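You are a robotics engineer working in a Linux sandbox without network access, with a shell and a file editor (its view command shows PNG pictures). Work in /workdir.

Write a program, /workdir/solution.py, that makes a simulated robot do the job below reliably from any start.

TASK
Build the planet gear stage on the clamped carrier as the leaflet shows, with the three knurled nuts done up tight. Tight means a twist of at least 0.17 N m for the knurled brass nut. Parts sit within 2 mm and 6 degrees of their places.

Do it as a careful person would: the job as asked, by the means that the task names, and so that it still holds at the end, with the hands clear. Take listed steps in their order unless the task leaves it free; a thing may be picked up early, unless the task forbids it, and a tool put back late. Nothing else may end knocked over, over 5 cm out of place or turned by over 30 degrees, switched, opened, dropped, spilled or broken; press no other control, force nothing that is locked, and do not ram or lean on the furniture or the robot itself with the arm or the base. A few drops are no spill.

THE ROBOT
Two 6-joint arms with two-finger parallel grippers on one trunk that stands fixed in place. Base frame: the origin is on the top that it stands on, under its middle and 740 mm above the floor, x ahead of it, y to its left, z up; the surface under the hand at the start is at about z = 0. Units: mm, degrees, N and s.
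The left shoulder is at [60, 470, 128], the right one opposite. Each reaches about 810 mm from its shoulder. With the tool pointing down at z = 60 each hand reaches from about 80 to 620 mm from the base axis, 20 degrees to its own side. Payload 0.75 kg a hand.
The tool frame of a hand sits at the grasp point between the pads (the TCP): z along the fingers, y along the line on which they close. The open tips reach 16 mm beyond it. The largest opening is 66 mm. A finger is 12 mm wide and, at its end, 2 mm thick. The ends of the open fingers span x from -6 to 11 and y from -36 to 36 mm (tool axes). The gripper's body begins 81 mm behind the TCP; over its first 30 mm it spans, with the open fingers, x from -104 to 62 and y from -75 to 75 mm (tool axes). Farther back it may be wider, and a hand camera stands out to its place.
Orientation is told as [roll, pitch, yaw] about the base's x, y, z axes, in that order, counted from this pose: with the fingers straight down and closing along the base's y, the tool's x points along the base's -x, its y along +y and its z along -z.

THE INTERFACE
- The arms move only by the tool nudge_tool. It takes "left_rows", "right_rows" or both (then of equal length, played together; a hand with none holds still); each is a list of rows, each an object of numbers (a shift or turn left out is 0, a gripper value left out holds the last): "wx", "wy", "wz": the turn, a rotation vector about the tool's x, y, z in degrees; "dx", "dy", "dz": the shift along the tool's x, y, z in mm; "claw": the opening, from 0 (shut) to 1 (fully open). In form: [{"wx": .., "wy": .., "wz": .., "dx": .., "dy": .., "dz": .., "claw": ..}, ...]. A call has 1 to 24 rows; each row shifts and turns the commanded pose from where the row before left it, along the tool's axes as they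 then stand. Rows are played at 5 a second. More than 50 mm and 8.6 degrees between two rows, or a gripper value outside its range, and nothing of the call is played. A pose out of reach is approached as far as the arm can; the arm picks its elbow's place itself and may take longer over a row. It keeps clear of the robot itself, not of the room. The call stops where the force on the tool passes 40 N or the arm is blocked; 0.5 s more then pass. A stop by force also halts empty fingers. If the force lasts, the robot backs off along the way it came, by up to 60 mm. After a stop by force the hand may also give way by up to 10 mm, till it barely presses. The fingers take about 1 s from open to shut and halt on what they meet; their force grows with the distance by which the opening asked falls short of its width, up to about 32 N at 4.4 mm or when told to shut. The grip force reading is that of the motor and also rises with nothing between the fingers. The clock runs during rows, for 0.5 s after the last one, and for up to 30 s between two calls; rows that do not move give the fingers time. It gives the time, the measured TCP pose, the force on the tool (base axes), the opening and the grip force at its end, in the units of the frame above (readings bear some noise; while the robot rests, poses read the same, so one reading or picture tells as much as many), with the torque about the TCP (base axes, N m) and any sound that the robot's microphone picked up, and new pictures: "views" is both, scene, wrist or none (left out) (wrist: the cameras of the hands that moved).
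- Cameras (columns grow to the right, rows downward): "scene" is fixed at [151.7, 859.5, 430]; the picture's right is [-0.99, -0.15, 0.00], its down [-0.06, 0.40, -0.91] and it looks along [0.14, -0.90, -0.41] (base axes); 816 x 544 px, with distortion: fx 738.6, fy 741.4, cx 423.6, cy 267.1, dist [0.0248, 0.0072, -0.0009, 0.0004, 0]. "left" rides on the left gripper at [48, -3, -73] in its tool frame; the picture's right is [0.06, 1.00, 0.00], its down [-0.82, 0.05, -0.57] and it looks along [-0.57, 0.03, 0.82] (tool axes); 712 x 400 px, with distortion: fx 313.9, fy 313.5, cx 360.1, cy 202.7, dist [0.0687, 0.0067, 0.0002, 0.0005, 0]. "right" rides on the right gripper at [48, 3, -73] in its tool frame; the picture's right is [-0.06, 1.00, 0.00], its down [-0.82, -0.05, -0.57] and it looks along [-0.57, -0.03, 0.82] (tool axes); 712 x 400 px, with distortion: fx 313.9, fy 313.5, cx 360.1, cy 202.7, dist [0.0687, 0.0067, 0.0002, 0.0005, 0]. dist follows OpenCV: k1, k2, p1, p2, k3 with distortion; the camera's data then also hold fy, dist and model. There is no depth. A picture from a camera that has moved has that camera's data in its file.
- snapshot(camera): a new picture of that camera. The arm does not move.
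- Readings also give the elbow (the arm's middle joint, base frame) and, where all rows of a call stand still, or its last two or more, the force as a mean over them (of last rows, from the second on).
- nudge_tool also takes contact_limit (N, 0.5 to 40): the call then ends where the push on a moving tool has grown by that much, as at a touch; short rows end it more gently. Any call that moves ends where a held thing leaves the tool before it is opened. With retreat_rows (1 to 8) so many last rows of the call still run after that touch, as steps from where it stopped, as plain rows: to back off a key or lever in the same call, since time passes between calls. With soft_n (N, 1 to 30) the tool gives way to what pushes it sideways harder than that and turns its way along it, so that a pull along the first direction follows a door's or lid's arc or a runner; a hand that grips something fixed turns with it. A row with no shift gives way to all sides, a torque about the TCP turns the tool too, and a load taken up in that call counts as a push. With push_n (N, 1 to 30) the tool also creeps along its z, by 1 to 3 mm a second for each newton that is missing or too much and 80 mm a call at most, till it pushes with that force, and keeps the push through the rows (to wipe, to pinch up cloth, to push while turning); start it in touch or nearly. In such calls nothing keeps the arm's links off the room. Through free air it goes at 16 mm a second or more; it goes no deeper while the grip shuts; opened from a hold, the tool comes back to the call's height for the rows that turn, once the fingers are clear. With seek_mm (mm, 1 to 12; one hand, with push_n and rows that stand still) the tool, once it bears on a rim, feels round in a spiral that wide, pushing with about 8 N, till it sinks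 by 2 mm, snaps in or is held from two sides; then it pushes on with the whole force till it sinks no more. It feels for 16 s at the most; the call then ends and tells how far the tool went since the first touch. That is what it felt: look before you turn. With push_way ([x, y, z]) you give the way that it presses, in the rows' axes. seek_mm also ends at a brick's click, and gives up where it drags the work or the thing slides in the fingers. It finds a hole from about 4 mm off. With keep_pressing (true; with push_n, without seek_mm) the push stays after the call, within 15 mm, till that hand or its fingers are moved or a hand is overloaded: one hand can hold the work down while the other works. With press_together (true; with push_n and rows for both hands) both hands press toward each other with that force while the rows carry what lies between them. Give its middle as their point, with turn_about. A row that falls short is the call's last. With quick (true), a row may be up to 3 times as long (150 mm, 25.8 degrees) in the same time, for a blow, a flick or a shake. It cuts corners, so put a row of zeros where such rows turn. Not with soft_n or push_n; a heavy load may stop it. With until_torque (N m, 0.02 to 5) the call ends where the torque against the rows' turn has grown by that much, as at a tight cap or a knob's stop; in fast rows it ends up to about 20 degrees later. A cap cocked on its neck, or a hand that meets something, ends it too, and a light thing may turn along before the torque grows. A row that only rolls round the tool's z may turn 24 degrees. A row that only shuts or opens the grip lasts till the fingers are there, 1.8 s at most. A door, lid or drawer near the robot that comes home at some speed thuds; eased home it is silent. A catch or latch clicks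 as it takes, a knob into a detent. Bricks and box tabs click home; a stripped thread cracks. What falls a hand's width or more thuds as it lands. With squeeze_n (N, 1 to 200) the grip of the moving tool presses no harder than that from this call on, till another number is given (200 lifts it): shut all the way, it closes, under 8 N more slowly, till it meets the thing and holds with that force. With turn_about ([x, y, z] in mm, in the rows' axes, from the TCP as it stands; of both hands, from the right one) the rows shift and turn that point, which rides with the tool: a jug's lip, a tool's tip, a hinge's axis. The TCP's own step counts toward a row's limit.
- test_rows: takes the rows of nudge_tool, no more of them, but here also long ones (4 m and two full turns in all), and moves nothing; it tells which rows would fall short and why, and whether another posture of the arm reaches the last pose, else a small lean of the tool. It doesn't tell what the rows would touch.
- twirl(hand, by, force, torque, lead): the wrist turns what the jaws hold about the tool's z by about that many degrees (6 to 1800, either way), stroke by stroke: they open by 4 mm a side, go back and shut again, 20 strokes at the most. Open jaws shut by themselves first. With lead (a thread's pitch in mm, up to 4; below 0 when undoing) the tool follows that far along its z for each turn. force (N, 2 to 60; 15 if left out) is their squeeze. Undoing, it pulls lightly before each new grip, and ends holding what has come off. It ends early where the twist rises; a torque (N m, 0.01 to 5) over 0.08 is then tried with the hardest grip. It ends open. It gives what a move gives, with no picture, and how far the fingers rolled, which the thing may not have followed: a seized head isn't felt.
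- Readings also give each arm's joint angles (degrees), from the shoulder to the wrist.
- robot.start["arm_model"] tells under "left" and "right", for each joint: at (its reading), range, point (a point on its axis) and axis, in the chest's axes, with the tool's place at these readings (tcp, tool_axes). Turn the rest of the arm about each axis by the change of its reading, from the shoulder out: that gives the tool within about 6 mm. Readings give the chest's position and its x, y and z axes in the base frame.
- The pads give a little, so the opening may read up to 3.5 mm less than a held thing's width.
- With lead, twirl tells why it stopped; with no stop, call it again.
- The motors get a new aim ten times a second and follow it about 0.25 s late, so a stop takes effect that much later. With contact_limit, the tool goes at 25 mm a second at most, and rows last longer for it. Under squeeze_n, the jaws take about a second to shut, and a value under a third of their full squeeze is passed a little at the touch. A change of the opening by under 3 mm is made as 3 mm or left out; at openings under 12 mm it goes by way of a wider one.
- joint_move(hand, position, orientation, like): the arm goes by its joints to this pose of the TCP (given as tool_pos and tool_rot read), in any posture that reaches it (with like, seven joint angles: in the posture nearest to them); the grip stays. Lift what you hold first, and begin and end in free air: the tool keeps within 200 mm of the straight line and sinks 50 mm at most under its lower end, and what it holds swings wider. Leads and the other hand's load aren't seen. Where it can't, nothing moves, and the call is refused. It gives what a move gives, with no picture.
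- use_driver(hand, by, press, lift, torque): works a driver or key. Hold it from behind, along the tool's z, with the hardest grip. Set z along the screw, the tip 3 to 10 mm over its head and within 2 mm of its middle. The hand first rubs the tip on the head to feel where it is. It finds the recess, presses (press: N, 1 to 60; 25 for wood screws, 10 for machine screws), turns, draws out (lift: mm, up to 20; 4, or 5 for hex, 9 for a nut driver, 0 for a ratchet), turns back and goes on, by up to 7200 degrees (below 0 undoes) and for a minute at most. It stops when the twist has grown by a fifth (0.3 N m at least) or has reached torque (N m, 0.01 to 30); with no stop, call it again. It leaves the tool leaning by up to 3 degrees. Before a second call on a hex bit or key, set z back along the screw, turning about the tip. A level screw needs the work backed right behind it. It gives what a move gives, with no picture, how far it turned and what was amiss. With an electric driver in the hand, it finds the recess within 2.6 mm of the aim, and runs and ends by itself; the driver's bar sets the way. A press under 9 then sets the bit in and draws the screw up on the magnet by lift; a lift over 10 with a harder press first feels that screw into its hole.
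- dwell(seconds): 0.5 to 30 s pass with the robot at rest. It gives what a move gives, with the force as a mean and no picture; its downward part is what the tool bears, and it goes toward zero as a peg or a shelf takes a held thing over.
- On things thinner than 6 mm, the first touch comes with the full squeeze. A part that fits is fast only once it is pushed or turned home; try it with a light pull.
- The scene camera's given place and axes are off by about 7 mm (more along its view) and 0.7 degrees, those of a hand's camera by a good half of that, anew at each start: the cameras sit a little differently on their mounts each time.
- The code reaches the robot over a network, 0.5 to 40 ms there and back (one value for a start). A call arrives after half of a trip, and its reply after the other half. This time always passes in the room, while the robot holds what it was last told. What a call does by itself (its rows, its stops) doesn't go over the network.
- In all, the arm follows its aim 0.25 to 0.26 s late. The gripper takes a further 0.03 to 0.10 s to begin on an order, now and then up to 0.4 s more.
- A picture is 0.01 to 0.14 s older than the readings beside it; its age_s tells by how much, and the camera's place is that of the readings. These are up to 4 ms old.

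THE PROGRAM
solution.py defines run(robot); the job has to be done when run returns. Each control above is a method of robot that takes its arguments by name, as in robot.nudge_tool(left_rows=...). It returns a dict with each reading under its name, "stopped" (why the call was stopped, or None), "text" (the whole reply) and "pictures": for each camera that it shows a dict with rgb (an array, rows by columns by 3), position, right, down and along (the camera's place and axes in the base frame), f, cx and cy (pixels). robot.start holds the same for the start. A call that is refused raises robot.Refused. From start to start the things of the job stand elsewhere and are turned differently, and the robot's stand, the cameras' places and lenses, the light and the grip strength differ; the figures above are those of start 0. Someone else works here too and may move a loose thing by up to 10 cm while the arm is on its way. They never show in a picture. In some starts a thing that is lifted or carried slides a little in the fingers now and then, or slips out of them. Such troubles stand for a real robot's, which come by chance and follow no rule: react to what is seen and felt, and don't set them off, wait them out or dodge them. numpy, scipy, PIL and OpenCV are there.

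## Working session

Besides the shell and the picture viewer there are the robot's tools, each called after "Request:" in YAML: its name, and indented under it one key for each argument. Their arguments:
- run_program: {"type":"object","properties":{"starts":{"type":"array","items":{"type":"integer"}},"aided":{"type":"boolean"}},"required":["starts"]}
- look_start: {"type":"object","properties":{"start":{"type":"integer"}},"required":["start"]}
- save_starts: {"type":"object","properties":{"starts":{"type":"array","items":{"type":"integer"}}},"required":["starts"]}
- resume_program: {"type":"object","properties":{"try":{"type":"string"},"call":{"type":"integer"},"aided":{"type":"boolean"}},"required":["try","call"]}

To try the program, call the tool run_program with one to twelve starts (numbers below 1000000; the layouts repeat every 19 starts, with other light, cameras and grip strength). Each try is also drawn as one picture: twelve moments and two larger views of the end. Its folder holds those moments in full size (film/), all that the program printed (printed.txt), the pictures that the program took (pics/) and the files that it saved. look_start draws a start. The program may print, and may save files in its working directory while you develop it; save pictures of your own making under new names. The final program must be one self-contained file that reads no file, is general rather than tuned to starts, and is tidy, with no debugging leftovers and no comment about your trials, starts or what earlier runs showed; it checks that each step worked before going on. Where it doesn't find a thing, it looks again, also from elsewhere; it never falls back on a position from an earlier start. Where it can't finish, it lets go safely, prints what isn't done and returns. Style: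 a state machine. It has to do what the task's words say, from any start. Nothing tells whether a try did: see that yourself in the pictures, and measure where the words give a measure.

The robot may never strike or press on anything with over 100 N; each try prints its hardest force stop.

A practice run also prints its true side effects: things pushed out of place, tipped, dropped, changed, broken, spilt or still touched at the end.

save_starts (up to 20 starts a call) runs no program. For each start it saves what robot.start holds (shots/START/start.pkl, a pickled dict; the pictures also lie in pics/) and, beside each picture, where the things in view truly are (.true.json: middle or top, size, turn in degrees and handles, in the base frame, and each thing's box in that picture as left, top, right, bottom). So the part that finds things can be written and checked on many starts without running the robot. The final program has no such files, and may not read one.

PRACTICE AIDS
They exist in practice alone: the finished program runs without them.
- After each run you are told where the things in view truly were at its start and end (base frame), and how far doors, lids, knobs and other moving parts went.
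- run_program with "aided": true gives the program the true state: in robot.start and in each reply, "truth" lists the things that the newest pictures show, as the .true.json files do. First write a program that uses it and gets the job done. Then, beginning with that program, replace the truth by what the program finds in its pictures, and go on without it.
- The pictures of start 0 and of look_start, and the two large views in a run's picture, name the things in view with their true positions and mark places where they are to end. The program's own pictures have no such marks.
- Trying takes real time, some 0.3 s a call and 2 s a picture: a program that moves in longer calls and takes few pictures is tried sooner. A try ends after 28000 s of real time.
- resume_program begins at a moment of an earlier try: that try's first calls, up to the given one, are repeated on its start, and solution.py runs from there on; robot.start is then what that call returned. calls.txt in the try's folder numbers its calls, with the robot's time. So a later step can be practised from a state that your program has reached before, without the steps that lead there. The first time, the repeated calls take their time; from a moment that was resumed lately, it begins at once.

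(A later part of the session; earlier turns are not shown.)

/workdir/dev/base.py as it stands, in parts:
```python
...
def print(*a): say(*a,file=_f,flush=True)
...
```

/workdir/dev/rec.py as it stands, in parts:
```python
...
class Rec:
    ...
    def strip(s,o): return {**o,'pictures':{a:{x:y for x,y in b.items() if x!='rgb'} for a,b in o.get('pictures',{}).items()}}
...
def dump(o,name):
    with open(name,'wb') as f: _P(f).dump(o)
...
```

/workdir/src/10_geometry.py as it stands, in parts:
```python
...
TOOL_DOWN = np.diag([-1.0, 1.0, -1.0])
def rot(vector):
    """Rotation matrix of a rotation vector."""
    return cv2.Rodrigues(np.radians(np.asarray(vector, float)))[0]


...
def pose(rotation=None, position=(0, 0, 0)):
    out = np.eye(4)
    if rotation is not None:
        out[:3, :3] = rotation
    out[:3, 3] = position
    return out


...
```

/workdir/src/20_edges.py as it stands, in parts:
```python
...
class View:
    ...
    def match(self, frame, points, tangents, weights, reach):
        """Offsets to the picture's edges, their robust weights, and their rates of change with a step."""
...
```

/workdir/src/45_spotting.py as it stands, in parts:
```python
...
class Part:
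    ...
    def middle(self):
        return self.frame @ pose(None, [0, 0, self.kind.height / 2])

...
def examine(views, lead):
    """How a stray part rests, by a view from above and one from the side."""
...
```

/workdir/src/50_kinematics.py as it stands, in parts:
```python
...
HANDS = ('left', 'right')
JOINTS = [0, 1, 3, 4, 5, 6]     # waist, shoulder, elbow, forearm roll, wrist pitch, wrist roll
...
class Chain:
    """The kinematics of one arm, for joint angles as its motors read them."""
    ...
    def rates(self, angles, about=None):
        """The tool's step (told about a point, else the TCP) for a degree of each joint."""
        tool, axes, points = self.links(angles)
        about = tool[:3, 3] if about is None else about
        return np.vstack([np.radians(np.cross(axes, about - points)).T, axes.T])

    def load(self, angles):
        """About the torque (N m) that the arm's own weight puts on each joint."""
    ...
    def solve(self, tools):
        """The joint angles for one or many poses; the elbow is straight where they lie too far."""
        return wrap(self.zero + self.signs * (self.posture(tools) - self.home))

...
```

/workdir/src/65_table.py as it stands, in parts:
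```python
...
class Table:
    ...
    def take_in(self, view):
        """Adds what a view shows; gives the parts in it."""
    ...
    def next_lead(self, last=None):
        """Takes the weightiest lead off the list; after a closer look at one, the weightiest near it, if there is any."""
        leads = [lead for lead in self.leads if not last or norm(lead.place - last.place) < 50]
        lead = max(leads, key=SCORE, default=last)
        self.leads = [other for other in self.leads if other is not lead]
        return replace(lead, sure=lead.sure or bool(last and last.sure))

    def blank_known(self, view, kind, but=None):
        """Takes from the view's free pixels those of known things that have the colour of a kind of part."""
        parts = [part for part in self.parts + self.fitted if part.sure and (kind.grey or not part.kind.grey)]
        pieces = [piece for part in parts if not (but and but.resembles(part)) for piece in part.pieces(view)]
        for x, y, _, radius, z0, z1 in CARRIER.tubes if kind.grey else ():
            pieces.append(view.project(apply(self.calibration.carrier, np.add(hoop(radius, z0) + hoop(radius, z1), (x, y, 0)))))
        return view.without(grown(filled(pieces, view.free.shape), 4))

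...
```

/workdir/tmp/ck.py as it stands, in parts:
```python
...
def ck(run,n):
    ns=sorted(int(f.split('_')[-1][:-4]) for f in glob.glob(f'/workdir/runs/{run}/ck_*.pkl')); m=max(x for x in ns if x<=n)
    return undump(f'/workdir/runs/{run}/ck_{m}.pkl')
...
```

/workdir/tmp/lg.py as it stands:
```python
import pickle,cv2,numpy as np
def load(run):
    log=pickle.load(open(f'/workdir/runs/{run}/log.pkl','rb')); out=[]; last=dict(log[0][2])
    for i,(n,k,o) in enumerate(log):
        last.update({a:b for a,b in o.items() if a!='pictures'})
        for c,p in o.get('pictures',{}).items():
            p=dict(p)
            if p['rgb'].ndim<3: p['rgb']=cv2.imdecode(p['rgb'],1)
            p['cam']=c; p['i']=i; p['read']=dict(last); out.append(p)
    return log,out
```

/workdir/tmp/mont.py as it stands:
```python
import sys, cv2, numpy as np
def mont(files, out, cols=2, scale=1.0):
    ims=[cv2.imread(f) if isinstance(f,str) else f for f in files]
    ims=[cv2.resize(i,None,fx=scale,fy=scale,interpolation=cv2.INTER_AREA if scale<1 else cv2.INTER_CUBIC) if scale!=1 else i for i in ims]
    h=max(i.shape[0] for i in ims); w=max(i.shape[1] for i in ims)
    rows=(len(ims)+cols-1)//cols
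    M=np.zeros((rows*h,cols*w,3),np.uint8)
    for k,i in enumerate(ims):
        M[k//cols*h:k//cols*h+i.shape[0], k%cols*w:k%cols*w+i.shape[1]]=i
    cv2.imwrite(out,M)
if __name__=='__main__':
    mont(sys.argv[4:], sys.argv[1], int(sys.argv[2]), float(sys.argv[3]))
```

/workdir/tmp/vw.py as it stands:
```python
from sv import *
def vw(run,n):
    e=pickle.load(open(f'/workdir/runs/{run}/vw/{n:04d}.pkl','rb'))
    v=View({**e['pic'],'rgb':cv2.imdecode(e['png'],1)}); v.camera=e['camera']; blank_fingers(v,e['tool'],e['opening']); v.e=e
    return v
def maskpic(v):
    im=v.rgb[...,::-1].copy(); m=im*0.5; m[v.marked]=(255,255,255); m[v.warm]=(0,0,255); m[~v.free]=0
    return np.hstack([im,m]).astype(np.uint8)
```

```bash
cd /workdir; ls runs/022_start139/vw | tail -4; ls runs/022_start140/vw | tail -4; cat tmp/ck.py; cat tmp/sv.py; cat tmp/ed.py; cat mk.sh; cat src/20_edges.py
```

```text
0123.pkl
0124.pkl
0126.pkl
0129.pkl
0417.pkl
0418.pkl
0420.pkl
0423.pkl
from vw import *
import os
_src=open('/workdir/dev/rec.py').read(); exec(_src[_src.index('class _P(pickle'):].replace("return globals()[p[1]] if p[0]=='c' else Rec.now if p[0]=='r'","return globals()[p[1]] if p[0]=='c' else None if p[0]=='r'"),globals())
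def ck(run,n):
    ns=sorted(int(f.split('_')[-1][:-4]) for f in glob.glob(f'/workdir/runs/{run}/ck_*.pkl')); m=max(x for x in ns if x<=n)
    return undump(f'/workdir/runs/{run}/ck_{m}.pkl')
def drops(run):
    import re
    L=open(f'/workdir/runs/{run}/out.txt').read().split('\n'); out=[]
    for l in L:
        m=re.match(r'(\d+) \d+s (DROPPED (\w+)|GAVE UP|RECOV|STATE GRASP)',l)
        if m:
            if out and out[-1][2] is None: out[-1][2]=int(m[1])
            if m[3]: out.append([m[3],int(m[1]),None])
    return out
from lib import *
import pickle,glob
NAMES={'planet pin':'pin','flanged bronze bush':'bush','planet gear':'planet','toothed ring gear':'ring','sun gear shaft':'sun','carrier top plate':'plate','sun shaft bearing':'bearing','knurled brass nut':'nut'}
RUNS=sorted(glob.glob('/workdir/runs/01[23]_*'))
def views(d):
    D=pickle.load(open(d+'/views.pkl','rb')); T={}
    for e in D:
        for t in e['truth'] or []:
            if t['name'] in NAMES: T[NAMES[t['name']],round(t['centre'][0]/4),round(t['centre'][1]/4)]=t
    T=[(k[0],np.array(t['centre']),t) for k,t in T.items()]
    for e in D:
        v=View({**e['pic'],'rgb':cv2.imdecode(e['png'],1)}); v.camera=e['camera']; blank_fingers(v,e['tool'],e['opening']); v.e=e
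        yield v,T
K={k.name:k for k in KINDS}
def sub(f,a,b):
    f='/workdir/'+f; s=open(f).read(); assert s.count(a)==1,(f,a,s.count(a)); open(f,'w').write(s.replace(a,b))
def between(f,a,b,new):
    f='/workdir/'+f; s=open(f).read(); assert s.count(a)==1,(f,a,s.count(a)); i=s.index(a); j=s.index(b,i); open(f,'w').write(s[:i]+new+s[j:])
J,A,P,T,S,SH,E,K='src/80_job.py','src/60_arm.py','src/70_plan.py','src/65_table.py','src/45_spotting.py','src/40_shapes.py','src/20_edges.py','src/50_kinematics.py'
#!/bin/sh
# usage: mk.sh devfile...  (dev build) 
cd /workdir && cat src/[0-9]*.py "$@" > solution.py && python -c "import ast;ast.parse(open('solution.py').read())"
# ---------------------------------------------------------------- pictures and edge fitting

class Shape:
    """Edges of a thing in its own frame, and the upright tubes that make it opaque.

    rims: (x, y, radius, z, arc, weight), where arc says which half shows as an edge.
    sides: (x, y, radius, z0, z1, weight), the outlines of upright cylinders.
    lines: (from, to, facing, weight), seen only from the side that facing points to.
    tubes: (x, y, inner radius, outer radius, z0, z1).
    """

    ALL, NEAR, FAR = 0, 1, -1

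    def __init__(self, rims=(), sides=(), lines=(), tubes=()):
        self.rims, self.sides, self.lines = list(rims), list(sides), list(lines)
        self.tubes = np.array(list(tubes), float).reshape(-1, 6)

    def moved(self, x, y, z, yaw=0.0):
        frame = upright(x, y, z, yaw)

        def xy(item):
            return tuple(apply(frame, [item[0], item[1], 0])[:2])

        return Shape([(*xy(r), r[2], r[3] + z, *r[4:]) for r in self.rims],
                     [(*xy(s), s[2], s[3] + z, s[4] + z, s[5]) for s in self.sides],
                     [(apply(frame, a), apply(frame, b), frame[:3, :3] @ n, w) for a, b, n, w in self.lines],
                     [(*xy(t), t[2], t[3], t[4] + z, t[5] + z) for t in self.tubes])

    def __add__(self, other):
        return Shape(self.rims + other.rims, self.sides + other.sides, self.lines + other.lines,
                     np.vstack([self.tubes, other.tubes]))

    def samples(self, eye, spacing):
        """Points, tangents and weights along the edges, for a camera at eye."""
        out = []
        for x, y, radius, z, arc, weight in self.rims:
            angles = np.linspace(0, 2 * np.pi, max(12, int(6.3 * radius / spacing)), endpoint=False)
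            outward = np.c_[np.cos(angles), np.sin(angles), 0 * angles]
            if arc:
                outward = outward[arc * outward[:, :2] @ unit(eye[:2] - (x, y)) > -0.1]
            out.append((outward * radius + (x, y, z), np.cross(UP, outward), weight))
        lines = [(a, b, weight) for a, b, facing, weight in self.lines if np.dot(facing, eye - a) >= 0]
        for x, y, radius, z0, z1, weight in self.sides:
            away = eye[:2] - (x, y)
            if norm(away) > 1.2 * radius:
                half = np.degrees(np.arccos(radius / norm(away)))
                for sign in (-1, 1):
                    foot = polar(radius, bearing_of(away) + sign * half) + (x, y)
                    lines.append(((*foot, z0), (*foot, z1), weight))
        for a, b, weight in lines:
            along = np.subtract(b, a)
            count = max(2, int(norm(along) / spacing))
            shares = (np.arange(count)[:, None] + 0.5) / count
            out.append((a + shares * along, np.tile(unit(along), (count, 1)), weight))
        return (np.vstack([o[0] for o in out]), np.vstack([o[1] for o in out]),
                np.concatenate([np.full(len(o[0]), float(o[2])) for o in out]))

    def hides(self, points, eye, margin=-0.25):
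        """Which of the points lie behind a tube, grown by margin, for a camera at eye."""
        hidden = np.zeros(len(points), bool)
        ray = eye - points
        rise = np.where(abs(ray[:, 2]) < 1e-6, 1e-6, ray[:, 2])
        flat = (ray[:, :2] ** 2).sum(1) + 1e-9
        for x, y, inner, outer, z0, z1 in self.tubes:
            a, b = (z0 - margin - points[:, 2]) / rise, (z1 + margin - points[:, 2]) / rise
            enter, leave = np.maximum(np.minimum(a, b), 0), np.minimum(np.maximum(a, b), 1)
            start = points[:, :2] - (x, y)
            closest = np.clip(-(start * ray[:, :2]).sum(1) / flat, enter, leave)
            near, first, last = (np.linalg.norm(start + t[:, None] * ray[:, :2], axis=1)
                                 for t in (closest, enter, leave))
            hidden |= (leave > enter) & (near < outer + margin) & (np.maximum(first, last) > inner - margin)
        return hidden

    def gap(self, points):
        """How near each point comes to a tube."""
        gap = np.full(points.shape[:-1], np.inf)
        for x, y, inner, outer, z0, z1 in self.tubes:
            radius = np.hypot(points[..., 0] - x, points[..., 1] - y)
            aside = np.maximum(radius - outer, inner - radius) if inner else radius - outer
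            over = np.maximum(points[..., 2] - z1, z0 - points[..., 2])
            gap = np.minimum(gap, np.hypot(aside.clip(0), over.clip(0)) + np.minimum(np.maximum(aside, over), 0))
        return gap


SCORE = attrgetter('score')


@dataclass
class Fit:
    pose: np.ndarray
    score: float          # share of the visible edge points that lie on an edge of the picture
    count: int            # number of visible edge points
    info: np.ndarray      # what the edges alone tell about a step of the pose


class View:
    """A picture, the pose of its camera, and the pixels that the fingers leave free."""

    def __init__(self, picture):
        self.rgb = picture['rgb'].astype(np.float32)
        self.focal = np.array([picture['f'], picture.get('fy', picture['f'])])
        self.centre = np.array([picture['cx'], picture['cy']])
        self.dist = np.array(picture.get('dist', np.zeros(5)), float)
        axes = np.array([picture['right'], picture['down'], picture['along']]).T
        self.camera = pose(Rotation.from_matrix(axes).as_matrix(), picture['position'])
        self.free = np.ones(self.rgb.shape[:2], bool)
        self.smooth = cv2.GaussianBlur(self.rgb, (0, 0), 0.7)

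    @property
    def eye(self):
        return self.camera[:3, 3]

    def without(self, mask):
        """The same view with fewer free pixels."""
        view = copy(self)
        view.tint, view.free = self.tint, self.free & ~mask
        return view

    def project(self, points):
        local = apply(inverse(self.camera), points)
        flat = local[..., :2] / np.maximum(local[..., 2:], 1.0)
        x, y = flat[..., 0], flat[..., 1]
        r2 = np.minimum(x * x + y * y, 4.0)
        k1, k2, p1, p2, k3 = self.dist
        gain = 1 + r2 * (k1 + r2 * (k2 + r2 * k3))
        bent = np.stack([x * gain + 2 * p1 * x * y + p2 * (r2 + 2 * x * x),
                         y * gain + 2 * p2 * x * y + p1 * (r2 + 2 * y * y)], -1)
        return bent * self.focal + self.centre

    def rays(self, pixels):
        lens = np.array([[self.focal[0], 0, self.centre[0]], [0, self.focal[1], self.centre[1]], [0, 0, 1]])
        flat = cv2.undistortPoints(np.array(pixels, float).reshape(-1, 1, 2), lens, self.dist).reshape(-1, 2)
        return np.c_[flat, np.ones(len(flat))] @ self.camera[:3, :3].T

    def on_level(self, pixels, z):
        """Where the rays through the pixels meet the level z."""
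        rays = self.rays(pixels)
        return self.eye + rays * ((z - self.eye[2]) / np.minimum(rays[:, 2:], -0.05))

    def shows(self, pixels, border=3):
        height, width = self.free.shape
        u, v = np.round(pixels).astype(int).T
        inside = (u >= border) & (u < width - border) & (v >= border) & (v < height - border)
        return inside & self.free[np.clip(v, 0, height - 1), np.clip(u, 0, width - 1)]

    def edges(self, shape, frame, cover=(), pitch=3.0):
        """The shape's visible edge points, their tangents and weights, about pitch pixels apart.

        cover lists the (shape, pose) pairs of other things that may be in the way.
        """
        eye = apply(inverse(frame), self.eye)
        points, tangents, weights = shape.samples(eye, pitch * norm(eye) / self.focal[0])
        world = apply(frame, points)
        keep = self.shows(self.project(world))
        keep[keep] = ~shape.hides(points[keep], eye)
        for other, other_frame in cover:
            back = inverse(other_frame)
            keep[keep] = ~other.hides(apply(back, world[keep]), apply(back, self.eye), 0.7)
        return points[keep], tangents[keep], weights[keep]

    def normals(self, frame, points, tangents):
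        """The pixels of edge points and the edges' normals there."""
        pixels = self.project(apply(frame, points))
        along = unit(self.project(apply(frame, points + 0.1 * tangents)) - pixels)
        return pixels, along[:, ::-1] * (1, -1)

    def nearest_edges(self, pixels, normals, reach):
        """Offset along each normal to the likeliest edge within reach, and that edge's contrast."""
        offsets = np.arange(-np.ceil(reach) - 1, np.ceil(reach) + 1.1, 0.5)
        grid = (pixels[:, None] + offsets[:, None] * normals[:, None]).astype(np.float32)
        aside = (0.8 * normals[:, None, ::-1] * (1, -1)).astype(np.float32)
        profile = sum(cv2.remap(self.smooth, grid + side * aside, None, cv2.INTER_CUBIC,
                                borderMode=cv2.BORDER_REPLICATE) for side in (-1, 1)) / 2
        slope = np.linalg.norm(profile[:, 2:] - profile[:, :-2], axis=2)
        before, here, after = slope[:, :-2], slope[:, 1:-1], slope[:, 2:]
        contrast = here / (profile[:, 2:-2].mean(2) + 40)
        merit = np.sqrt(contrast) * np.exp(-(offsets[2:-2] / reach) ** 2) * (here >= before) * (here > after)
        at = np.arange(len(pixels)), merit.argmax(1)
        fine = 0.25 * (before[at] - after[at]) / np.minimum(before[at] - 2 * here[at] + after[at], -1e-6)
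        return offsets[2:-2][at[1]] + np.clip(fine, -0.25, 0.25), contrast[at] * (merit[at] > 0)

    def match(self, frame, points, tangents, weights, reach):
        """Offsets to the picture's edges, their robust weights, and their rates of change with a step."""
        pixels, normals = self.normals(frame, points, tangents)
        offsets, contrast = self.nearest_edges(pixels, normals, reach)
        trust = weights * np.clip(contrast / 0.08 - 0.25, 0, 1) / (1 + (offsets / (0.4 * reach)) ** 2) ** 2
        world = apply(frame, points)
        shift = np.stack([((self.project(world + 0.1 * axis) - pixels) * normals).sum(1) * 10
                          for axis in np.eye(3)], 1)
        return offsets, trust, np.c_[shift, np.radians(np.cross(world - frame[:3, 3], shift))]

    def fit(self, shape, frame, spread, cover=(), reaches=(4, 3, 2, 1.5, 1.5), prior=None):
        """Pose of the shape that lays its edges on the picture's, starting at frame.

        spread gives how far the pose may lie from the prior (frame, if left out): six standard
        deviations or their covariance.
        """
        prior = frame if prior is None else prior
        spread = np.asarray(spread, float)
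        stiffness = np.linalg.inv(spread if spread.ndim == 2 else np.diag(spread ** 2))
        for reach in reaches:
            points, tangents, weights = self.edges(shape, frame, cover)
            if len(points) < 8:
                return Fit(frame, 0.0, len(points), np.zeros((6, 6)))
            for _ in range(2):
                offsets, trust, rates = self.match(frame, points, tangents, weights, reach)
                weighted = rates.T * trust * (1.5 / reach) ** 2
                info = weighted @ rates
                pull = weighted @ offsets + stiffness @ step_between(frame, prior)
                frame = stepped(frame, np.linalg.solve(info + stiffness, pull))
        return Fit(frame, float(trust.sum() / weights.sum()), len(points), info)

    def find(self, shape, frame, spread, cover=()):
        """Like fit, for a shape that may lie many pixels from where frame puts it."""
        sight = unit(frame[:3, 3] - self.eye)
        deep = np.sqrt(sight @ spread[:3, :3] @ sight)
        radius = 2 + 3 * np.sqrt(np.linalg.eigvalsh(spread[:3, :3])[-1])
        starts = [self.search(shape, shifted(frame, depth * sight), radius, cover)
                  for depth in ((-1.3 * deep, 0, 1.3 * deep) if deep > 4 else (0,))]
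        if abs(self.project(starts[0][:3, 3]) - self.project(frame[:3, 3])).max() > 2:
            starts.append(frame)
        reaches = (9, 7, 5, 4, 3, 2, 2) if radius > 12 else (5, 3, 2, 2)
        return max((self.fit(shape, start, spread, cover, reaches, frame) for start in starts), key=SCORE)

    def search(self, shape, frame, radius, cover=()):
        """The frame, shifted across the line of sight by up to radius mm to where its edges fit best."""
        points, tangents, weights = self.edges(shape, frame, cover, pitch=4.0)
        if len(points) < 8:
            return frame
        middle = apply(frame, points.mean(0))
        depth = (middle - self.eye) @ self.camera[:3, 2]
        span = int(np.ceil(radius * self.focal[0] / depth))
        pixels, normals = self.normals(frame, points, tangents)
        ways = np.round(bearing_of(normals.T) / 22.5).astype(int) % 8
        maps = np.pad(self.edge_maps, ((0, 0), (span, span), (span, span)), constant_values=0.15)
        votes = np.zeros((2 * span + 1, 2 * span + 1), np.float32)
        for (u, v), way, weight in zip(np.round(pixels).astype(int), ways, weights):
            votes += weight * maps[way, v:v + 2 * span + 1, u:u + 2 * span + 1]
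        best = np.array(np.unravel_index(votes.argmax(), votes.shape))[::-1] - span
        return shifted(frame, self.eye + depth * self.rays(self.project(middle) + best)[0] - middle)

    @cached_property
    def edge_maps(self):
        """For eight directions, how clearly each pixel lies on an edge across that direction."""
        image = cv2.GaussianBlur(self.rgb, (0, 0), 1.2)
        light = image.mean(2, keepdims=True) + 40
        gx, gy = (cv2.Sobel(image, -1, *order, scale=0.125) / light for order in ((1, 0), (0, 1)))
        xx, xy, yy = (gx * gx).sum(2), (gx * gy).sum(2), (gy * gy).sum(2)
        total = xx + yy + 1e-9
        strength = np.clip(np.sqrt(total) / 0.08 - 0.15, 0, 1)
        maps = []
        for way in range(8):
            c, s = polar(1, 22.5 * way).astype(np.float32)
            maps.append(np.where(self.free, strength * ((c * c * xx + 2 * c * s * xy + s * s * yy) / total) ** 3, 0.15))
        return np.array(maps, np.float32)

    @cached_property
    def cast(self):
        """Redness, blueness and brightness (logarithms), each counted from that of the green table."""
        logs = np.log(cv2.GaussianBlur(self.rgb, (0, 0), 1.0) + 4)
        cast = np.dstack([logs[..., 0] - logs[..., 1], logs[..., 2] - logs[..., 1], logs[..., 1]])
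        green = (cast[..., 0] < -0.18) & (cast[..., 1] < 0.05) & (cast[..., 2] > 4.0) & self.free
        return cast - np.median(cast[green] if green.sum() > 500 else cast.reshape(-1, 3), axis=0)

    @cached_property
    def tint(self):
        """The same, counted from the table nearby, which takes out soft shadows."""
        rough = cv2.morphologyEx(self.cast[..., 2], cv2.MORPH_GRADIENT, np.ones((11, 11))) > 0.2
        plain = ((abs(self.cast) < (0.12, 0.12, 0.8)).all(2) & ~rough & self.free).astype(np.float32)
        return self.cast - cv2.blur(self.cast * plain[..., None], (61, 61)) / (cv2.blur(plain, (61, 61))[..., None] + 0.005)

    @cached_property
    def warm(self):
        """The pixels that are redder than the table, as bare metal is."""
        return self.tint[..., 0] > 0.12

    @cached_property
    def metals(self):
        """How far each pixel looks like a yellow metal, and how far like a grey one, from 0 to 1."""
        yellow, bare = np.clip([(-self.tint[..., 1] - 0.1) / 0.25, (self.tint[..., 0] - 0.02) / 0.1], 0, 1)
        return yellow, bare * (1 - yellow)

    @cached_property
    def marked(self):
        """The pixels that don't show the table."""
        return self.warm | (abs(self.tint[..., 1]) > 0.2) | (abs(self.tint[..., 2]) > 0.3)


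def filled(pieces, size):
    """The mask of an outline, given by the pixels of each of its convex pieces."""
    mask = np.zeros(size, np.uint8)
    for pixels in pieces:
        cv2.fillConvexPoly(mask, cv2.convexHull(np.round(pixels * 8).astype(np.int32)), 1, shift=3)
    return mask > 0


def grown(mask, pixels):
    disc = cv2.getStructuringElement(cv2.MORPH_ELLIPSE, (2 * pixels + 1, 2 * pixels + 1))
    return cv2.dilate(mask.astype(np.uint8), disc) > 0
```

```bash
cd /workdir; cat tmp/lib.py; cat > tmp/oom.py <<'E'
from ck import *
import resource,traceback
resource.setrlimit(resource.RLIMIT_AS,(3<<30,3<<30))
for run,a,b,c in (('022_start139',126,129,124),('022_start140',420,423,418)):
    j=ck(run,c); t=j.table; lead=t.next_lead(); above=vw(run,a); beside=vw(run,b)
    t.take_in(above); lead=t.next_lead(lead); print(lead.place, above.eye, beside.eye)
    try:
        p=examine([t.blank_known(v,lead.kind) for v in (above,beside)],lead); print(p.middle[:3,3],p.score)
    except Exception as e: print(traceback.format_exc()[-900:])
    print(resource.getrusage(0).ru_maxrss)
E
cd tmp; timeout 300 python oom.py
```

```text
import glob,sys
for _f in sorted(glob.glob('/workdir/src/[0-9]*.py')): exec(compile(open(_f).read(),_f,'exec'))
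from lg import load
from mont import mont
np.set_printoptions(precision=2,suppress=True,linewidth=200)
def overlay(view,items,box=None,zoom=3,gam=.8):
    """items: (shape,frame,cover)"""
    pts=[]
    for it in items:
        p,t,w=view.edges(*it)
        if len(p)==0: pts.append((np.zeros((0,2)),[])); continue
        off,tr,_=view.match(it[1],p,t,w,1.5); pts.append((view.project(apply(it[1],p)),tr/w))
    if box is None:
        a=np.vstack([p for p,_ in pts]); box=np.r_[a.min(0)-8,a.max(0)+8]
    u0,v0,u1,v1=box
    if zoom>20: zoom=zoom/max(u1-u0,v1-v0)
    M=np.array([[zoom,0,-u0*zoom],[0,zoom,-v0*zoom]],float)
    im=cv2.warpAffine(view.rgb[...,::-1].copy(),M,(int((u1-u0)*zoom),int((v1-v0)*zoom)),flags=cv2.INTER_CUBIC)
    im=(255*(np.clip(im,0,255)/255)**gam).astype(np.uint8)
    for p,tr in pts:
        for (u,v),t in zip(p,tr): cv2.circle(im,(int((u-u0)*zoom*16),int((v-v0)*zoom*16)),14,(0,255,0) if t>.4 else (0,0,255),-1,cv2.LINE_AA,4)
    return im
[772.59 526.72] [610.47 526.55 135.01] [610.78 526.07 135.76]
kdir/src/45_spotting.py", line 135, in <genexpr>
    fit = max((matched(view, replace(part, heading=part.heading + turn), leeway) for turn in (0, -step, step)), key=SCORE)
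               ~~~~~~~^^^^^^^^^^^^^^^^^^^^^^^^^^^^^^^^^^^^^^^^^^^^^^^^^^^^^^^^^^
  File "/workdir/src/45_spotting.py", line 92, in matched
    both, inside, outside = (cv2.matchTemplate(layer.astype(np.float32), mask.astype(np.float32), cv2.TM_CCORR)
    ^^^^^^^^^^^^^^^^^^^^^
  File "/workdir/src/45_spotting.py", line 92, in <genexpr>
    both, inside, outside = (cv2.matchTemplate(layer.astype(np.float32), mask.astype(np.float32), cv2.TM_CCORR)
                             ~~~~~~~~~~~~~~~~~^^^^^^^^^^^^^^^^^^^^^^^^^^^^^^^^^^^^^^^^^^^^^^^^^^^^^^^^^^^^^^^^^
cv2.error: OpenCV(4.12.0) /io/opencv/modules/core/src/alloc.cpp:73: error: (-4:Insufficient memory) Failed to allocate 796262400 bytes in function 'OutOfMemoryError'


1608124
[701.76 735.61] [586.1  621.38 118.86] [585.85 620.39 120.29]
dir/src/45_spotting.py", line 135, in <genexpr>
    fit = max((matched(view, replace(part, heading=part.heading + turn), leeway) for turn in (0, -step, step)), key=SCORE)
               ~~~~~~~^^^^^^^^^^^^^^^^^^^^^^^^^^^^^^^^^^^^^^^^^^^^^^^^^^^^^^^^^^
  File "/workdir/src/45_spotting.py", line 92, in matched
    both, inside, outside = (cv2.matchTemplate(layer.astype(np.float32), mask.astype(np.float32), cv2.TM_CCORR)
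    ^^^^^^^^^^^^^^^^^^^^^
  File "/workdir/src/45_spotting.py", line 92, in <genexpr>
    both, inside, outside = (cv2.matchTemplate(layer.astype(np.float32), mask.astype(np.float32), cv2.TM_CCORR)
                             ~~~~~~~~~~~~~~~~~^^^^^^^^^^^^^^^^^^^^^^^^^^^^^^^^^^^^^^^^^^^^^^^^^^^^^^^^^^^^^^^^^
cv2.error: OpenCV(4.12.0) /io/opencv/modules/core/src/alloc.cpp:73: error: (-4:Insufficient memory) Failed to allocate 1280000000 bytes in function 'OutOfMemoryError'


2464616
```

```bash
cd /workdir; cat src/50_kinematics.py; cat src/10_geometry.py | grep -n "^def \|^[A-Z]"; cat tmp/lg.py
```

```text
# ---------------------------------------------------------------- kinematics and calibration

HANDS = ('left', 'right')
JOINTS = [0, 1, 3, 4, 5, 6]     # waist, shoulder, elbow, forearm roll, wrist pitch, wrist roll
HAND_LENGTH = 199.7             # from the wrist to the TCP


def wrist_of(tools):
    return tools[..., :3, 3] - HAND_LENGTH * tools[..., :3, 2]


class Chain:
    """The kinematics of one arm, for joint angles as its motors read them."""

    LOW = np.array([-60.0, -70.0, 20.0, -110.0, 12.0, -168.0])
    HIGH = np.array([76.5, 64.0, 165.0, 110.0, 118.0, 168.0])     # farther in, the waist meets the trunk

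    def __init__(self, start, hand):
        model = start['arm_model'][hand]
        chest = pose(np.array(start['chest axes']).T, start['chest position'])
        self.zero = np.array(model['at'])[JOINTS]
        self.axes = unit(np.array(model['axis'])[JOINTS]) @ chest[:3, :3].T
        self.points = apply(chest, np.array(model['point'])[JOINTS])
        self.tool = chest @ pose(Rotation.from_matrix(np.array(model['tool_axes']).T).as_matrix(), model['tcp'])
        self.shoulder = self.points[1]
        self.upper, self.lower = norm(self.points[2] - self.shoulder), norm(wrist_of(self.tool) - self.points[2])
        self.home = self.posture(self.tool)
        self.signs = np.sign(wrap(self.posture(self.forward(self.zero + 1)) - self.home))

    def links(self, angles):
        """The tool's pose, and each joint's axis and a point on it."""
        frame, axes, points = np.eye(4), [], []
        for axis, point, turn in zip(self.axes, self.points, angles - self.zero):
            axes.append(frame[:3, :3] @ axis)
            points.append(frame[:3, :3] @ point + frame[:3, 3])
            rotation = rot(axis * turn)
            frame = frame @ pose(rotation, point - rotation @ point)
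        return frame @ self.tool, np.array(axes), np.array(points)

    def forward(self, angles):
        return self.links(angles)[0]

    def rates(self, angles, about=None):
        """The tool's step (told about a point, else the TCP) for a degree of each joint."""
        tool, axes, points = self.links(angles)
        about = tool[:3, 3] if about is None else about
        return np.vstack([np.radians(np.cross(axes, about - points)).T, axes.T])

    def load(self, angles):
        """About the torque (N m) that the arm's own weight puts on each joint."""
        tool, axes, points = self.links(angles)
        wrist = wrist_of(tool)
        masses = [(1, 0.8, 0.3 * points[1] + 0.7 * points[2]), (2, 0.73, 0.37 * points[2] + 0.63 * wrist),
                  (5, 0.57, wrist + 92 * tool[:3, 2])]
        return np.array([sum(axes[joint] @ np.cross(at - points[joint], -0.00981 * mass * UP)
                             for last, mass, at in masses if joint <= last) for joint in range(6)])

    def posture(self, tools):
        """The angles between the links, elbow up, for one or many poses of the tool."""
        reach = wrist_of(tools) - self.shoulder
        out, length = unit(reach * (1, 1, 0)), np.linalg.norm(reach, axis=-1)
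        bend = np.arccos(np.clip((length ** 2 - self.upper ** 2 - self.lower ** 2) / (2 * self.upper * self.lower), -1, 1))
        rise = (np.arcsin(reach[..., 2] / length)
                + np.arctan2(self.lower * np.sin(bend), self.upper + self.lower * np.cos(bend)))
        fore = out * np.cos(rise - bend)[..., None] + UP * np.sin(rise - bend)[..., None]
        side, along, across = np.cross(UP, out), tools[..., :3, 2], tools[..., :3, 1]
        hinge = unit(np.cross(fore, along))
        return np.degrees(np.stack([np.arctan2(out[..., 1], out[..., 0]), rise, bend,
                                    np.arctan2(dot(np.cross(side, hinge), fore), dot(side, hinge)),
                                    np.arccos(np.clip(dot(fore, along), -1, 1)),
                                    np.arctan2(dot(np.cross(hinge, across), along), dot(hinge, across))], -1))

    def solve(self, tools):
        """The joint angles for one or many poses; the elbow is straight where they lie too far."""
        return wrap(self.zero + self.signs * (self.posture(tools) - self.home))

    def margins(self, angles):
        return np.minimum(angles - self.LOW, self.HIGH - angles)

    def room_to_roll(self, angles, way):
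        """How far the wrist can turn on clockwise (way 1) or back (way -1)."""
        return self.HIGH[5] - way * self.signs[5] * angles[..., 5]


class Calibration:
    """Kalman filter for how far each joint truly stands from its reading, and for where things are.

    Each arm has six offsets and three compliances (shoulder, elbow, wrist pitch). The carrier has a
    place and a turn, and the loose part that is being watched has a place on the table.
    """

    ARM = {'left': slice(0, 9), 'right': slice(9, 18)}
    CARRIER, WATCHED = slice(18, 22), slice(22, 24)
    DRIFT = np.array([0.05, 0.07, 0.1, 0.15, 0.15, 0.1])     # offsets' wander over 30 degrees of travel

    def __init__(self):
        self.state = np.r_[[0, 0.8, 0, 0, 0, 0, -0.11, 0, 0] * 2, np.zeros(6)]
        self.covariance = np.diag(np.r_[[1.5, 1.0, 1.2, 4.0, 1.2, 3.5, 0.06, 0.3, 0.6] * 2, 20, 20, 2, 3, 1, 1] ** 2)

    @property
    def carrier(self):
        return upright(*self.state[self.CARRIER])

    @property
    def table(self):
        return self.state[self.CARRIER][2]

    @property
    def watched(self):
        return upright(*self.state[self.WATCHED], self.table)

    def watch(self, place, spread):
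        self.state[self.WATCHED] = place[:2]
        self.covariance[self.WATCHED, :] = self.covariance[:, self.WATCHED] = 0
        self.covariance[self.WATCHED, self.WATCHED] = spread ** 2 * np.eye(2)

    @staticmethod
    def terms(chain, angles):
        return np.c_[np.eye(6), np.diag(chain.load(angles))[:, [1, 2, 4]]]

    def error(self, hand, chain, angles):
        return self.terms(chain, angles) @ self.state[self.ARM[hand]]

    def travelled(self, hand, change):
        at = np.arange(6) + self.ARM[hand].start
        self.covariance[at, at] += self.DRIFT ** 2 * min(abs(change).max() / 30, 1.5)

    def sensitivity(self, hand, chain, angles, frame, on_carrier):
        """How the seen pose of the carrier, or else of the watched part, changes with the state."""
        rates = np.zeros((6, len(self.state)))
        true_angles = angles + self.error(hand, chain, angles)
        rates[:, self.ARM[hand]] = -chain.rates(true_angles, frame[:3, 3]) @ self.terms(chain, angles)
        rates[2, self.CARRIER.start + 2] = 1
        if on_carrier:
            rates[[0, 1, 5], self.CARRIER.start + np.array([0, 1, 3])] = 1
        else:
            rates[:2, self.WATCHED] = np.eye(2)
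        return rates

    def spread(self, rates, scatter):
        return rates @ self.covariance @ rates.T + np.diag(np.square(scatter))

    def update(self, rates, spread, step, info):
        """Takes in a fit that moved a thing by step from where it was expected within spread."""
        stiffness = np.linalg.inv(spread)
        gain = self.covariance @ rates.T @ stiffness
        self.state = self.state + gain @ step
        self.covariance = self.covariance - gain @ (spread - np.linalg.inv(info + stiffness)) @ gain.T


3:UP = np.array([0.0, 0.0, 1.0])
4:TOOL_DOWN = np.diag([-1.0, 1.0, -1.0])
7:def rot(vector):
12:def rotvec(matrix):
17:def pose(rotation=None, position=(0, 0, 0)):
25:def upright(x, y, z=0.0, yaw=0.0):
29:def shifted(frames, by):
36:def spun(frame, angle, about):
41:def stepped(frame, step):
46:def step_between(a, b):
51:def inverse(frame):
55:def apply(frame, points):
59:def apply_all(frames, points):
64:def polar(radius, angle):
68:def bearing_of(vector):
72:def yaw_of(frame):
76:def tilt_of(frames):
80:def lean_of(tools):
84:def wrap(angle, period=360.0):
88:def norm(vector):
92:def dot(a, b):
96:def unit(vectors):
import pickle,cv2,numpy as np
def load(run):
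    log=pickle.load(open(f'/workdir/runs/{run}/log.pkl','rb')); out=[]; last=dict(log[0][2])
    for i,(n,k,o) in enumerate(log):
        last.update({a:b for a,b in o.items() if a!='pictures'})
        for c,p in o.get('pictures',{}).items():
            p=dict(p)
            if p['rgb'].ndim<3: p['rgb']=cv2.imdecode(p['rgb'],1)
            p['cam']=c; p['i']=i; p['read']=dict(last); out.append(p)
    return log,out
```

```bash
cd /workdir/tmp; cat > trail.py <<'E'
from lib import *
import pickle,re
out=[]
for d in sorted(glob.glob('/workdir/runs/018*')+glob.glob('/workdir/runs/02[12]*')):
    log=pickle.load(open(d+'/log.pkl','rb')); st=log[0][2]
    if 'arm_model' not in st: continue
    tags={}; state=None; kind=''
    for l in open(d+'/out.txt'):
        m=re.match(r'(\d+) \d+s (.*)',l)
        if not m: continue
        t=m[2].strip()
        if t.startswith('PLAN'): kind=t.split()[1]
        if t.startswith('STATE'): state=t.split()[1]; first=0
        if t.startswith('dip'): tags[int(m[1])]=(state,first,t.split()[1] if t.split()[1][0]!='[' else '',kind); first+=1
    ch={h:Chain(st,h) for h in HANDS}; cmd={h:None for h in HANDS}; ang={h:np.array(st[h+'_joint angles'])[JOINTS] for h in HANDS}; qc={h:None for h in HANDS}
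    for i,(n,k,o) in enumerate(log[1:],1):
        if n=='joint_move':
            h=k['hand']; cmd[h]=pose(Rotation.from_euler('xyz',k['orientation'],degrees=True).as_matrix()@TOOL_DOWN,k['position'])
        elif n=='nudge_tool':
            h='left' if 'left_rows' in k else 'right'; rows=k[h+'_rows']
            if cmd[h] is None: continue
            for r in rows: cmd[h]=cmd[h]@pose(rot([r.get(x,0) for x in('wx','wy','wz')]),[r.get(x,0) for x in('dx','dy','dz')])
            if o['stopped']: cmd[h]=None; continue
        else: continue
        a=np.array(o[h+'_joint angles'])[JOINTS]; q=ch[h].solve(cmd[h])
        out.append(dict(run=d[14:],i=i,hand=h,tag=tags.get(i),q=q,a=a,da=a-ang[h],dq=None if qc[h] is None else q-qc[h],rows=len(k.get(h+'_rows',[])),load=ch[h].load(a),F=np.array(o[h+'_wrist_force']),rates=ch[h].rates(a),opening=o[h+'_opening']))
        ang[h]=a; qc[h]=q
pickle.dump(out,open('trail.pkl','wb'))
for name,f in (('insert0',lambda t:t[:2]==('INSERT',0)),('insert1',lambda t:t[:3]==('INSERT',1,'')),('grasp0',lambda t:t[:2]==('GRASP',0)),('graspr',lambda t:t[0]=='GRASP' and t[2]=='r'),('lower',lambda t:t[0]=='LOWER' and t[2]==''),('nut',lambda t:t[0]=='TURN_NUT')):
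    E=[e for e in out if e['tag'] and f(e['tag'])]; T=np.array([e['q']-e['a'] for e in E]); print(name,len(E)); print(np.percentile(T,[2,10,25,50,75,90,98],axis=0))
E
python trail.py
```

```text
insert0 155
[[-0.16 -1.1  -1.35 -0.24 -0.8  -0.55]
 [-0.04 -0.86 -0.71 -0.12 -0.55 -0.35]
 [ 0.06 -0.65 -0.44 -0.04 -0.41 -0.21]
 [ 0.14 -0.42 -0.12  0.05 -0.18 -0.08]
 [ 0.22 -0.24  0.18  0.14  0.11  0.05]
 [ 0.3  -0.08  0.49  0.23  0.37  0.18]
 [ 0.39  0.13  0.81  0.36  0.68  0.29]]
insert1 155
[[-0.19 -1.54 -1.21 -0.32 -1.09 -0.85]
 [-0.07 -1.12 -0.7  -0.2  -0.8  -0.43]
 [ 0.02 -0.7  -0.29 -0.07 -0.5  -0.24]
 [ 0.12 -0.52  0.04  0.08 -0.28 -0.12]
 [ 0.22 -0.21  0.41  0.25 -0.04  0.04]
 [ 0.28  0.09  0.73  0.32  0.25  0.15]
 [ 0.43  0.56  1.1   0.54  0.85  0.35]]
grasp0 200
[[-0.33 -0.83 -0.89 -0.36 -0.68 -0.88]
 [-0.16 -0.61 -0.66 -0.2  -0.55 -0.48]
 [-0.05 -0.42 -0.28 -0.06 -0.32 -0.27]
 [ 0.07 -0.24 -0.06  0.06 -0.13 -0.05]
 [ 0.16 -0.04  0.14  0.18  0.11  0.12]
 [ 0.26  0.18  0.27  0.29  0.33  0.28]
 [ 0.51  0.36  0.45  0.45  0.67  0.68]]
graspr 61
[[-0.33 -0.72 -1.21 -0.28 -0.68 -1.13]
 [-0.02 -0.52 -0.77 -0.08 -0.51 -0.72]
 [ 0.02 -0.38 -0.52 -0.02 -0.31 -0.18]
 [ 0.16 -0.22 -0.16  0.05 -0.18 -0.05]
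 [ 0.23 -0.06  0.09  0.15  0.04  0.05]
 [ 0.32  0.18  0.21  0.25  0.14  0.22]
 [ 0.41  0.33  0.5   0.42  0.37  0.42]]
lower 342
[[-0.33 -1.2  -1.41 -0.32 -1.04 -0.63]
 [-0.12 -0.9  -0.57 -0.2  -0.75 -0.42]
 [-0.02 -0.65 -0.26 -0.07 -0.51 -0.25]
 [ 0.08 -0.44  0.    0.07 -0.22 -0.09]
 [ 0.19 -0.22  0.34  0.2   0.05  0.05]
 [ 0.29 -0.05  0.75  0.33  0.35  0.21]
 [ 0.43  0.49  0.98  0.48  0.86  0.41]]
nut 337
[[-0.4  -1.01 -1.37 -0.21 -0.93 -1.51]
 [-0.06 -0.79 -1.11 -0.02 -0.65 -1.02]
 [ 0.08 -0.62 -0.75  0.06 -0.25 -0.67]
 [ 0.21 -0.45 -0.26  0.15  0.07 -0.32]
 [ 0.34 -0.22  0.21  0.21  0.5  -0.05]
 [ 0.44 -0.01  0.74  0.3   1.    0.11]
 [ 0.51  0.2   1.39  0.44  1.39  0.25]]
```

```bash
cd /workdir/tmp; cat > trail2.py <<'E'
import pickle,sys,numpy as np
np.set_printoptions(precision=2,suppress=True,linewidth=200)
for e in pickle.load(open('trail.pkl','rb')):
    if e['run']==sys.argv[1] and int(sys.argv[2])<=e['i']<=int(sys.argv[3]): print(e['i'],e['hand'][0],e['rows'],'trail',(e['q']-e['a'])[[0,1,2,4]],'dq',e['dq'][[0,1,2,4]] if e['dq'] is not None else '','da',e['da'][[0,1,2,4]],e['F'],e['tag'][:3] if e['tag'] else '')
E
python trail2.py 022_start139 43 62; python trail2.py 022_start133 61 72; python trail2.py 022_start138 73 82
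```

```text
43 l 8 trail [-0.11 -2.1  -0.53 -0.17] dq [  0.02  -1.66 -11.86  11.55] da [  0.    0.1 -10.8  10.9] [-1.5  1.7 -4.7] 
44 l 17 trail [-0.35 -0.62 -0.39  0.07] dq [-57.93 -71.22  73.23  17.95] da [-57.7 -72.7  73.1  17.7] [ 1.9 -0.6 -3. ] 
45 r 17 trail [ 0.23  0.54 -2.9   1.36] dq [ 50.68  71.98 -78.98 -12.12] da [ 51.5  71.1 -76.1 -13.5] [-11.2 -14.   -3.8] 
46 r 7 trail [-0.2  -1.02  0.9  -0.78] dq [ -0.74   4.84   8.81 -11.64] da [-0.3  6.4  5.  -9.5] [0.9 0.8 3.9] 
47 r 8 trail [ 0.08 -1.19 -0.57 -0.13] dq [ 0.18 -0.37  4.13 -4.85] da [-0.1 -0.2  5.6 -5.5] [8.1 9.6 1.7] ('GRASP', 0, '')
48 r 8 trail [ 0.22 -0.27 -0.47 -0.06] dq [-0.26 -0.58 -0.4  -0.23] da [-0.4 -1.5 -0.5 -0.3] [1.2 0.5 3.1] ('GRASP', 1, 'r')
49 r 8 trail [ 0.22 -0.22 -0.84 -0.33] dq [ 0.    0.46 -0.27  0.03] da [0.  0.4 0.1 0.3] [-5.1 -6.9  1.8] ('GRASP', 2, 'r')
50 r 8 trail [ 0.16 -0.16 -0.57 -0.14] dq [ 0.04  0.16 -0.33 -0.11] da [ 0.1  0.1 -0.6 -0.3] [0.3 0.5 2.7] ('GRASP', 3, 'r')
51 r 8 trail [ 0.14  0.14 -1.22  0.36] dq [-0.02  0.09  0.05  0.  ] da [ 0.  -0.2  0.7 -0.5] [-3.1 -3.8  1.9] ('GRASP', 4, 'r')
52 r 1 trail [ 0.14 -0.06 -1.22  0.36] dq [0. 0. 0. 0.] da [0.  0.2 0.  0. ] [ -8.4 -10.4   1.1] 
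53 r 6 trail [ 0.17  1.01 -4.58  2.11] dq [  0.03   2.47 -22.46  19.25] da [  0.    1.4 -19.1  17.5] [ -9.8 -10.1  -4. ] 
54 r 3 trail [ 0.07 -0.96 -1.66  0.62] dq [ 0.   -1.78  0.62  1.61] da [ 0.1  0.2 -2.3  3.1] [-4.  -5.2 -4.1] 
55 r 7 trail [-0.12 -2.   -0.56 -0.05] dq [ 12.31 -17.03  31.8  -12.07] da [ 12.5 -16.   30.7 -11.4] [ 9.6 17.5  1.9] 
56 r 4 trail [-0.24 -1.52  0.18 -0.56] dq [-0.32  0.38  4.94 -5.61] da [-0.2 -0.1  4.2 -5.1] [ 5.  11.   2.5] 
57 r 11 trail [-0.02  0.11 -0.35 -0.13] dq [ 0.21  2.73  6.27 -7.77] da [ 0.   1.1  6.8 -8.2] [ 0.5  1.7 10.2] ('INSERT', 0, 'r')
58 r 3 trail [ 0.42  0.04  0.42 -0.05] dq [ 0.45 -1.07  3.37 -4.33] da [ 0.  -1.   2.6 -4.4] [ 5.8  8.8 12.5] ('INSERT', 1, '')
59 r 10 trail [ 0.3   0.25  0.16 -0.17] dq [ 0.18  0.11 -0.26  0.78] da [ 0.3 -0.1  0.   0.9] [ 3.3  3.7 12.9] ('INSERT', 2, 'r')
60 r 3 trail [ 0.34  0.82 -0.1   0.4 ] dq [-0.07  0.47  0.24 -0.53] da [-0.1 -0.1  0.5 -1.1] [ 4.   6.5 16.1] ('LOWER', 0, '')
61 r 2 trail [ 0.36  0.83 -0.05  0.65] dq [ 0.02  0.22 -0.35  0.65] da [ 0.   0.2 -0.4  0.4] [-2.2 -5.8 12.1] ('LOWER', 1, '')
62 r 10 trail [0.38 1.03 0.01 0.68] dq [ 0.02  0.2  -0.04  0.23] da [ 0.   0.  -0.1  0.2] [-1.  -3.  13.6] ('LOWER', 2, 'c')
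61 l 8 trail [ 0.1  -2.19 -0.45  0.07] dq [ 0.04 -2.46 -9.76 10.65] da [  0.   -0.5 -10.2  11.1] [ 3.  -4.7 -3.7] 
62 l 20 trail [-0.25 -1.   -0.35 -0.11] dq [-45.75 -47.61  64.7  -25.59] da [-45.4 -48.8  64.6 -25.4] [ 8.8 -3.8  2.1] 
63 l 7 trail [-0.25 -0.14  0.19 -0.75] dq [ -0.5   10.76   6.64 -16.14] da [ -0.5   9.9   6.1 -15.5] [-1.2  0.2  2.6] 
64 l 11 trail [-0.14 -0.07 -0.21 -0.08] dq [ 0.12  2.67  2.29 -4.93] da [ 0.   2.6  2.7 -5.6] [ 0.6 -0.6  3.8] ('GRASP', 0, '')
65 l 1 trail [-0.14 -0.07 -0.31  0.12] dq [0. 0. 0. 0.] da [ 0.   0.   0.1 -0.2] [ 2.1 -1.2  3.2] 
66 l 8 trail [ 0.   -0.97 -1.15  0.1 ] dq [  0.04 -10.   -11.04  18.98] da [ -0.1  -9.1 -10.2  19. ] [ 1.  -0.8 -6.1] 
67 l 15 trail [ 0.04  1.3  -4.08  1.79] dq [ 48.43  52.06 -78.93  29.  ] da [ 48.4  49.8 -76.   27.3] [-8.3 17.8 -4.7] 
68 l 5 trail [ 0.1  -0.13 -0.84  0.14] dq [ 0.06 -0.63  8.74 -5.65] da [ 0.   0.8  5.5 -4. ] [ 0.7 -3.8  2.8] 
69 l 10 trail [ 0.06  0.17 -0.15  0.26] dq [ 0.07  0.    8.09 -8.78] da [ 0.1 -0.3  7.4 -8.9] [  6.2 -12.   12.6] ('INSERT', 0, 'r')
70 l 2 trail [ 0.26 -0.24  0.66 -0.07] dq [  0.39  -5.71  11.91 -12.62] da [  0.2  -5.3  11.1 -12.3] [  5.3 -11.5  11. ] ('INSERT', 1, '')
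71 l 10 trail [ 0.33 -0.25  0.57 -0.46] dq [ 0.08  0.1  -0.29  0.81] da [ 0.   0.1 -0.2  1.2] [ 4.6 -8.9 10.9] ('INSERT', 2, 'r')
72 l 10 trail [0.35 0.1  0.32 0.01] dq [ 0.01  0.25 -0.05 -0.13] da [ 0.  -0.1  0.2 -0.6] [ 3.9 -5.4 10.8] ('INSERT', 3, 'c')
73 r 10 trail [ 0.14 -0.29  0.19 -0.48] dq [-0.04  1.72  1.61 -3.45] da [ 0.   1.6  1.5 -3.6] [1.3 1.1 2.8] ('GRASP', 0, '')
74 r 1 trail [ 0.14 -0.29 -0.01 -0.38] dq [0. 0. 0. 0.] da [ 0.   0.   0.2 -0.1] [0.1 0.9 5.1] 
75 r 8 trail [ 0.15 -1.85 -0.61 -0.16] dq [  0.02  -8.26 -10.2   16.72] da [ 0.  -6.7 -9.6 16.5] [ 1.4  0.8 -6.1] 
76 r 16 trail [ 0.11 -0.08 -1.54  0.52] dq [ 19.06  31.97 -52.13  22.48] da [ 19.1  30.2 -51.2  21.8] [ -8.5 -16.5  -4.2] 
77 r 5 trail [ 0.26 -1.81  0.33 -0.59] dq [ 0.15 -1.83  7.37 -5.61] da [ 0.  -0.1  5.5 -4.5] [ 5.8 12.   1.7] 
78 r 10 trail [ 0.18 -0.81  0.67 -0.79] dq [ 0.02  1.    3.55 -3.6 ] da [ 0.1  0.   3.2 -3.4] [1.4 2.3 3.3] ('INSERT', 0, 'r')
79 r 2 trail [ 0.03 -2.09  0.41 -0.38] dq [-0.75 -2.88  6.04 -5.99] da [-0.6 -1.6  6.3 -6.4] [ 9.7 17.4  0.5] ('INSERT', 1, '')
80 r 8 trail [ 0.11 -1.45  0.8  -0.98] dq [ 0.09  0.53  2.59 -3.4 ] da [ 0.  -0.1  2.2 -2.8] [ 6.7 12.8  5.9] ('LOWER', 0, '')
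81 r 2 trail [ 0.19 -0.82  0.26 -0.6 ] dq [ 0.08  0.34  0.16 -0.42] da [ 0.  -0.3  0.7 -0.8] [5.1 9.4 8.9] ('LOWER', 1, '')
82 r 1 trail [ 0.19 -0.82  0.06 -0.5 ] dq [0. 0. 0. 0.] da [ 0.   0.   0.2 -0.1] [4.2 8.6 1.3] 
```

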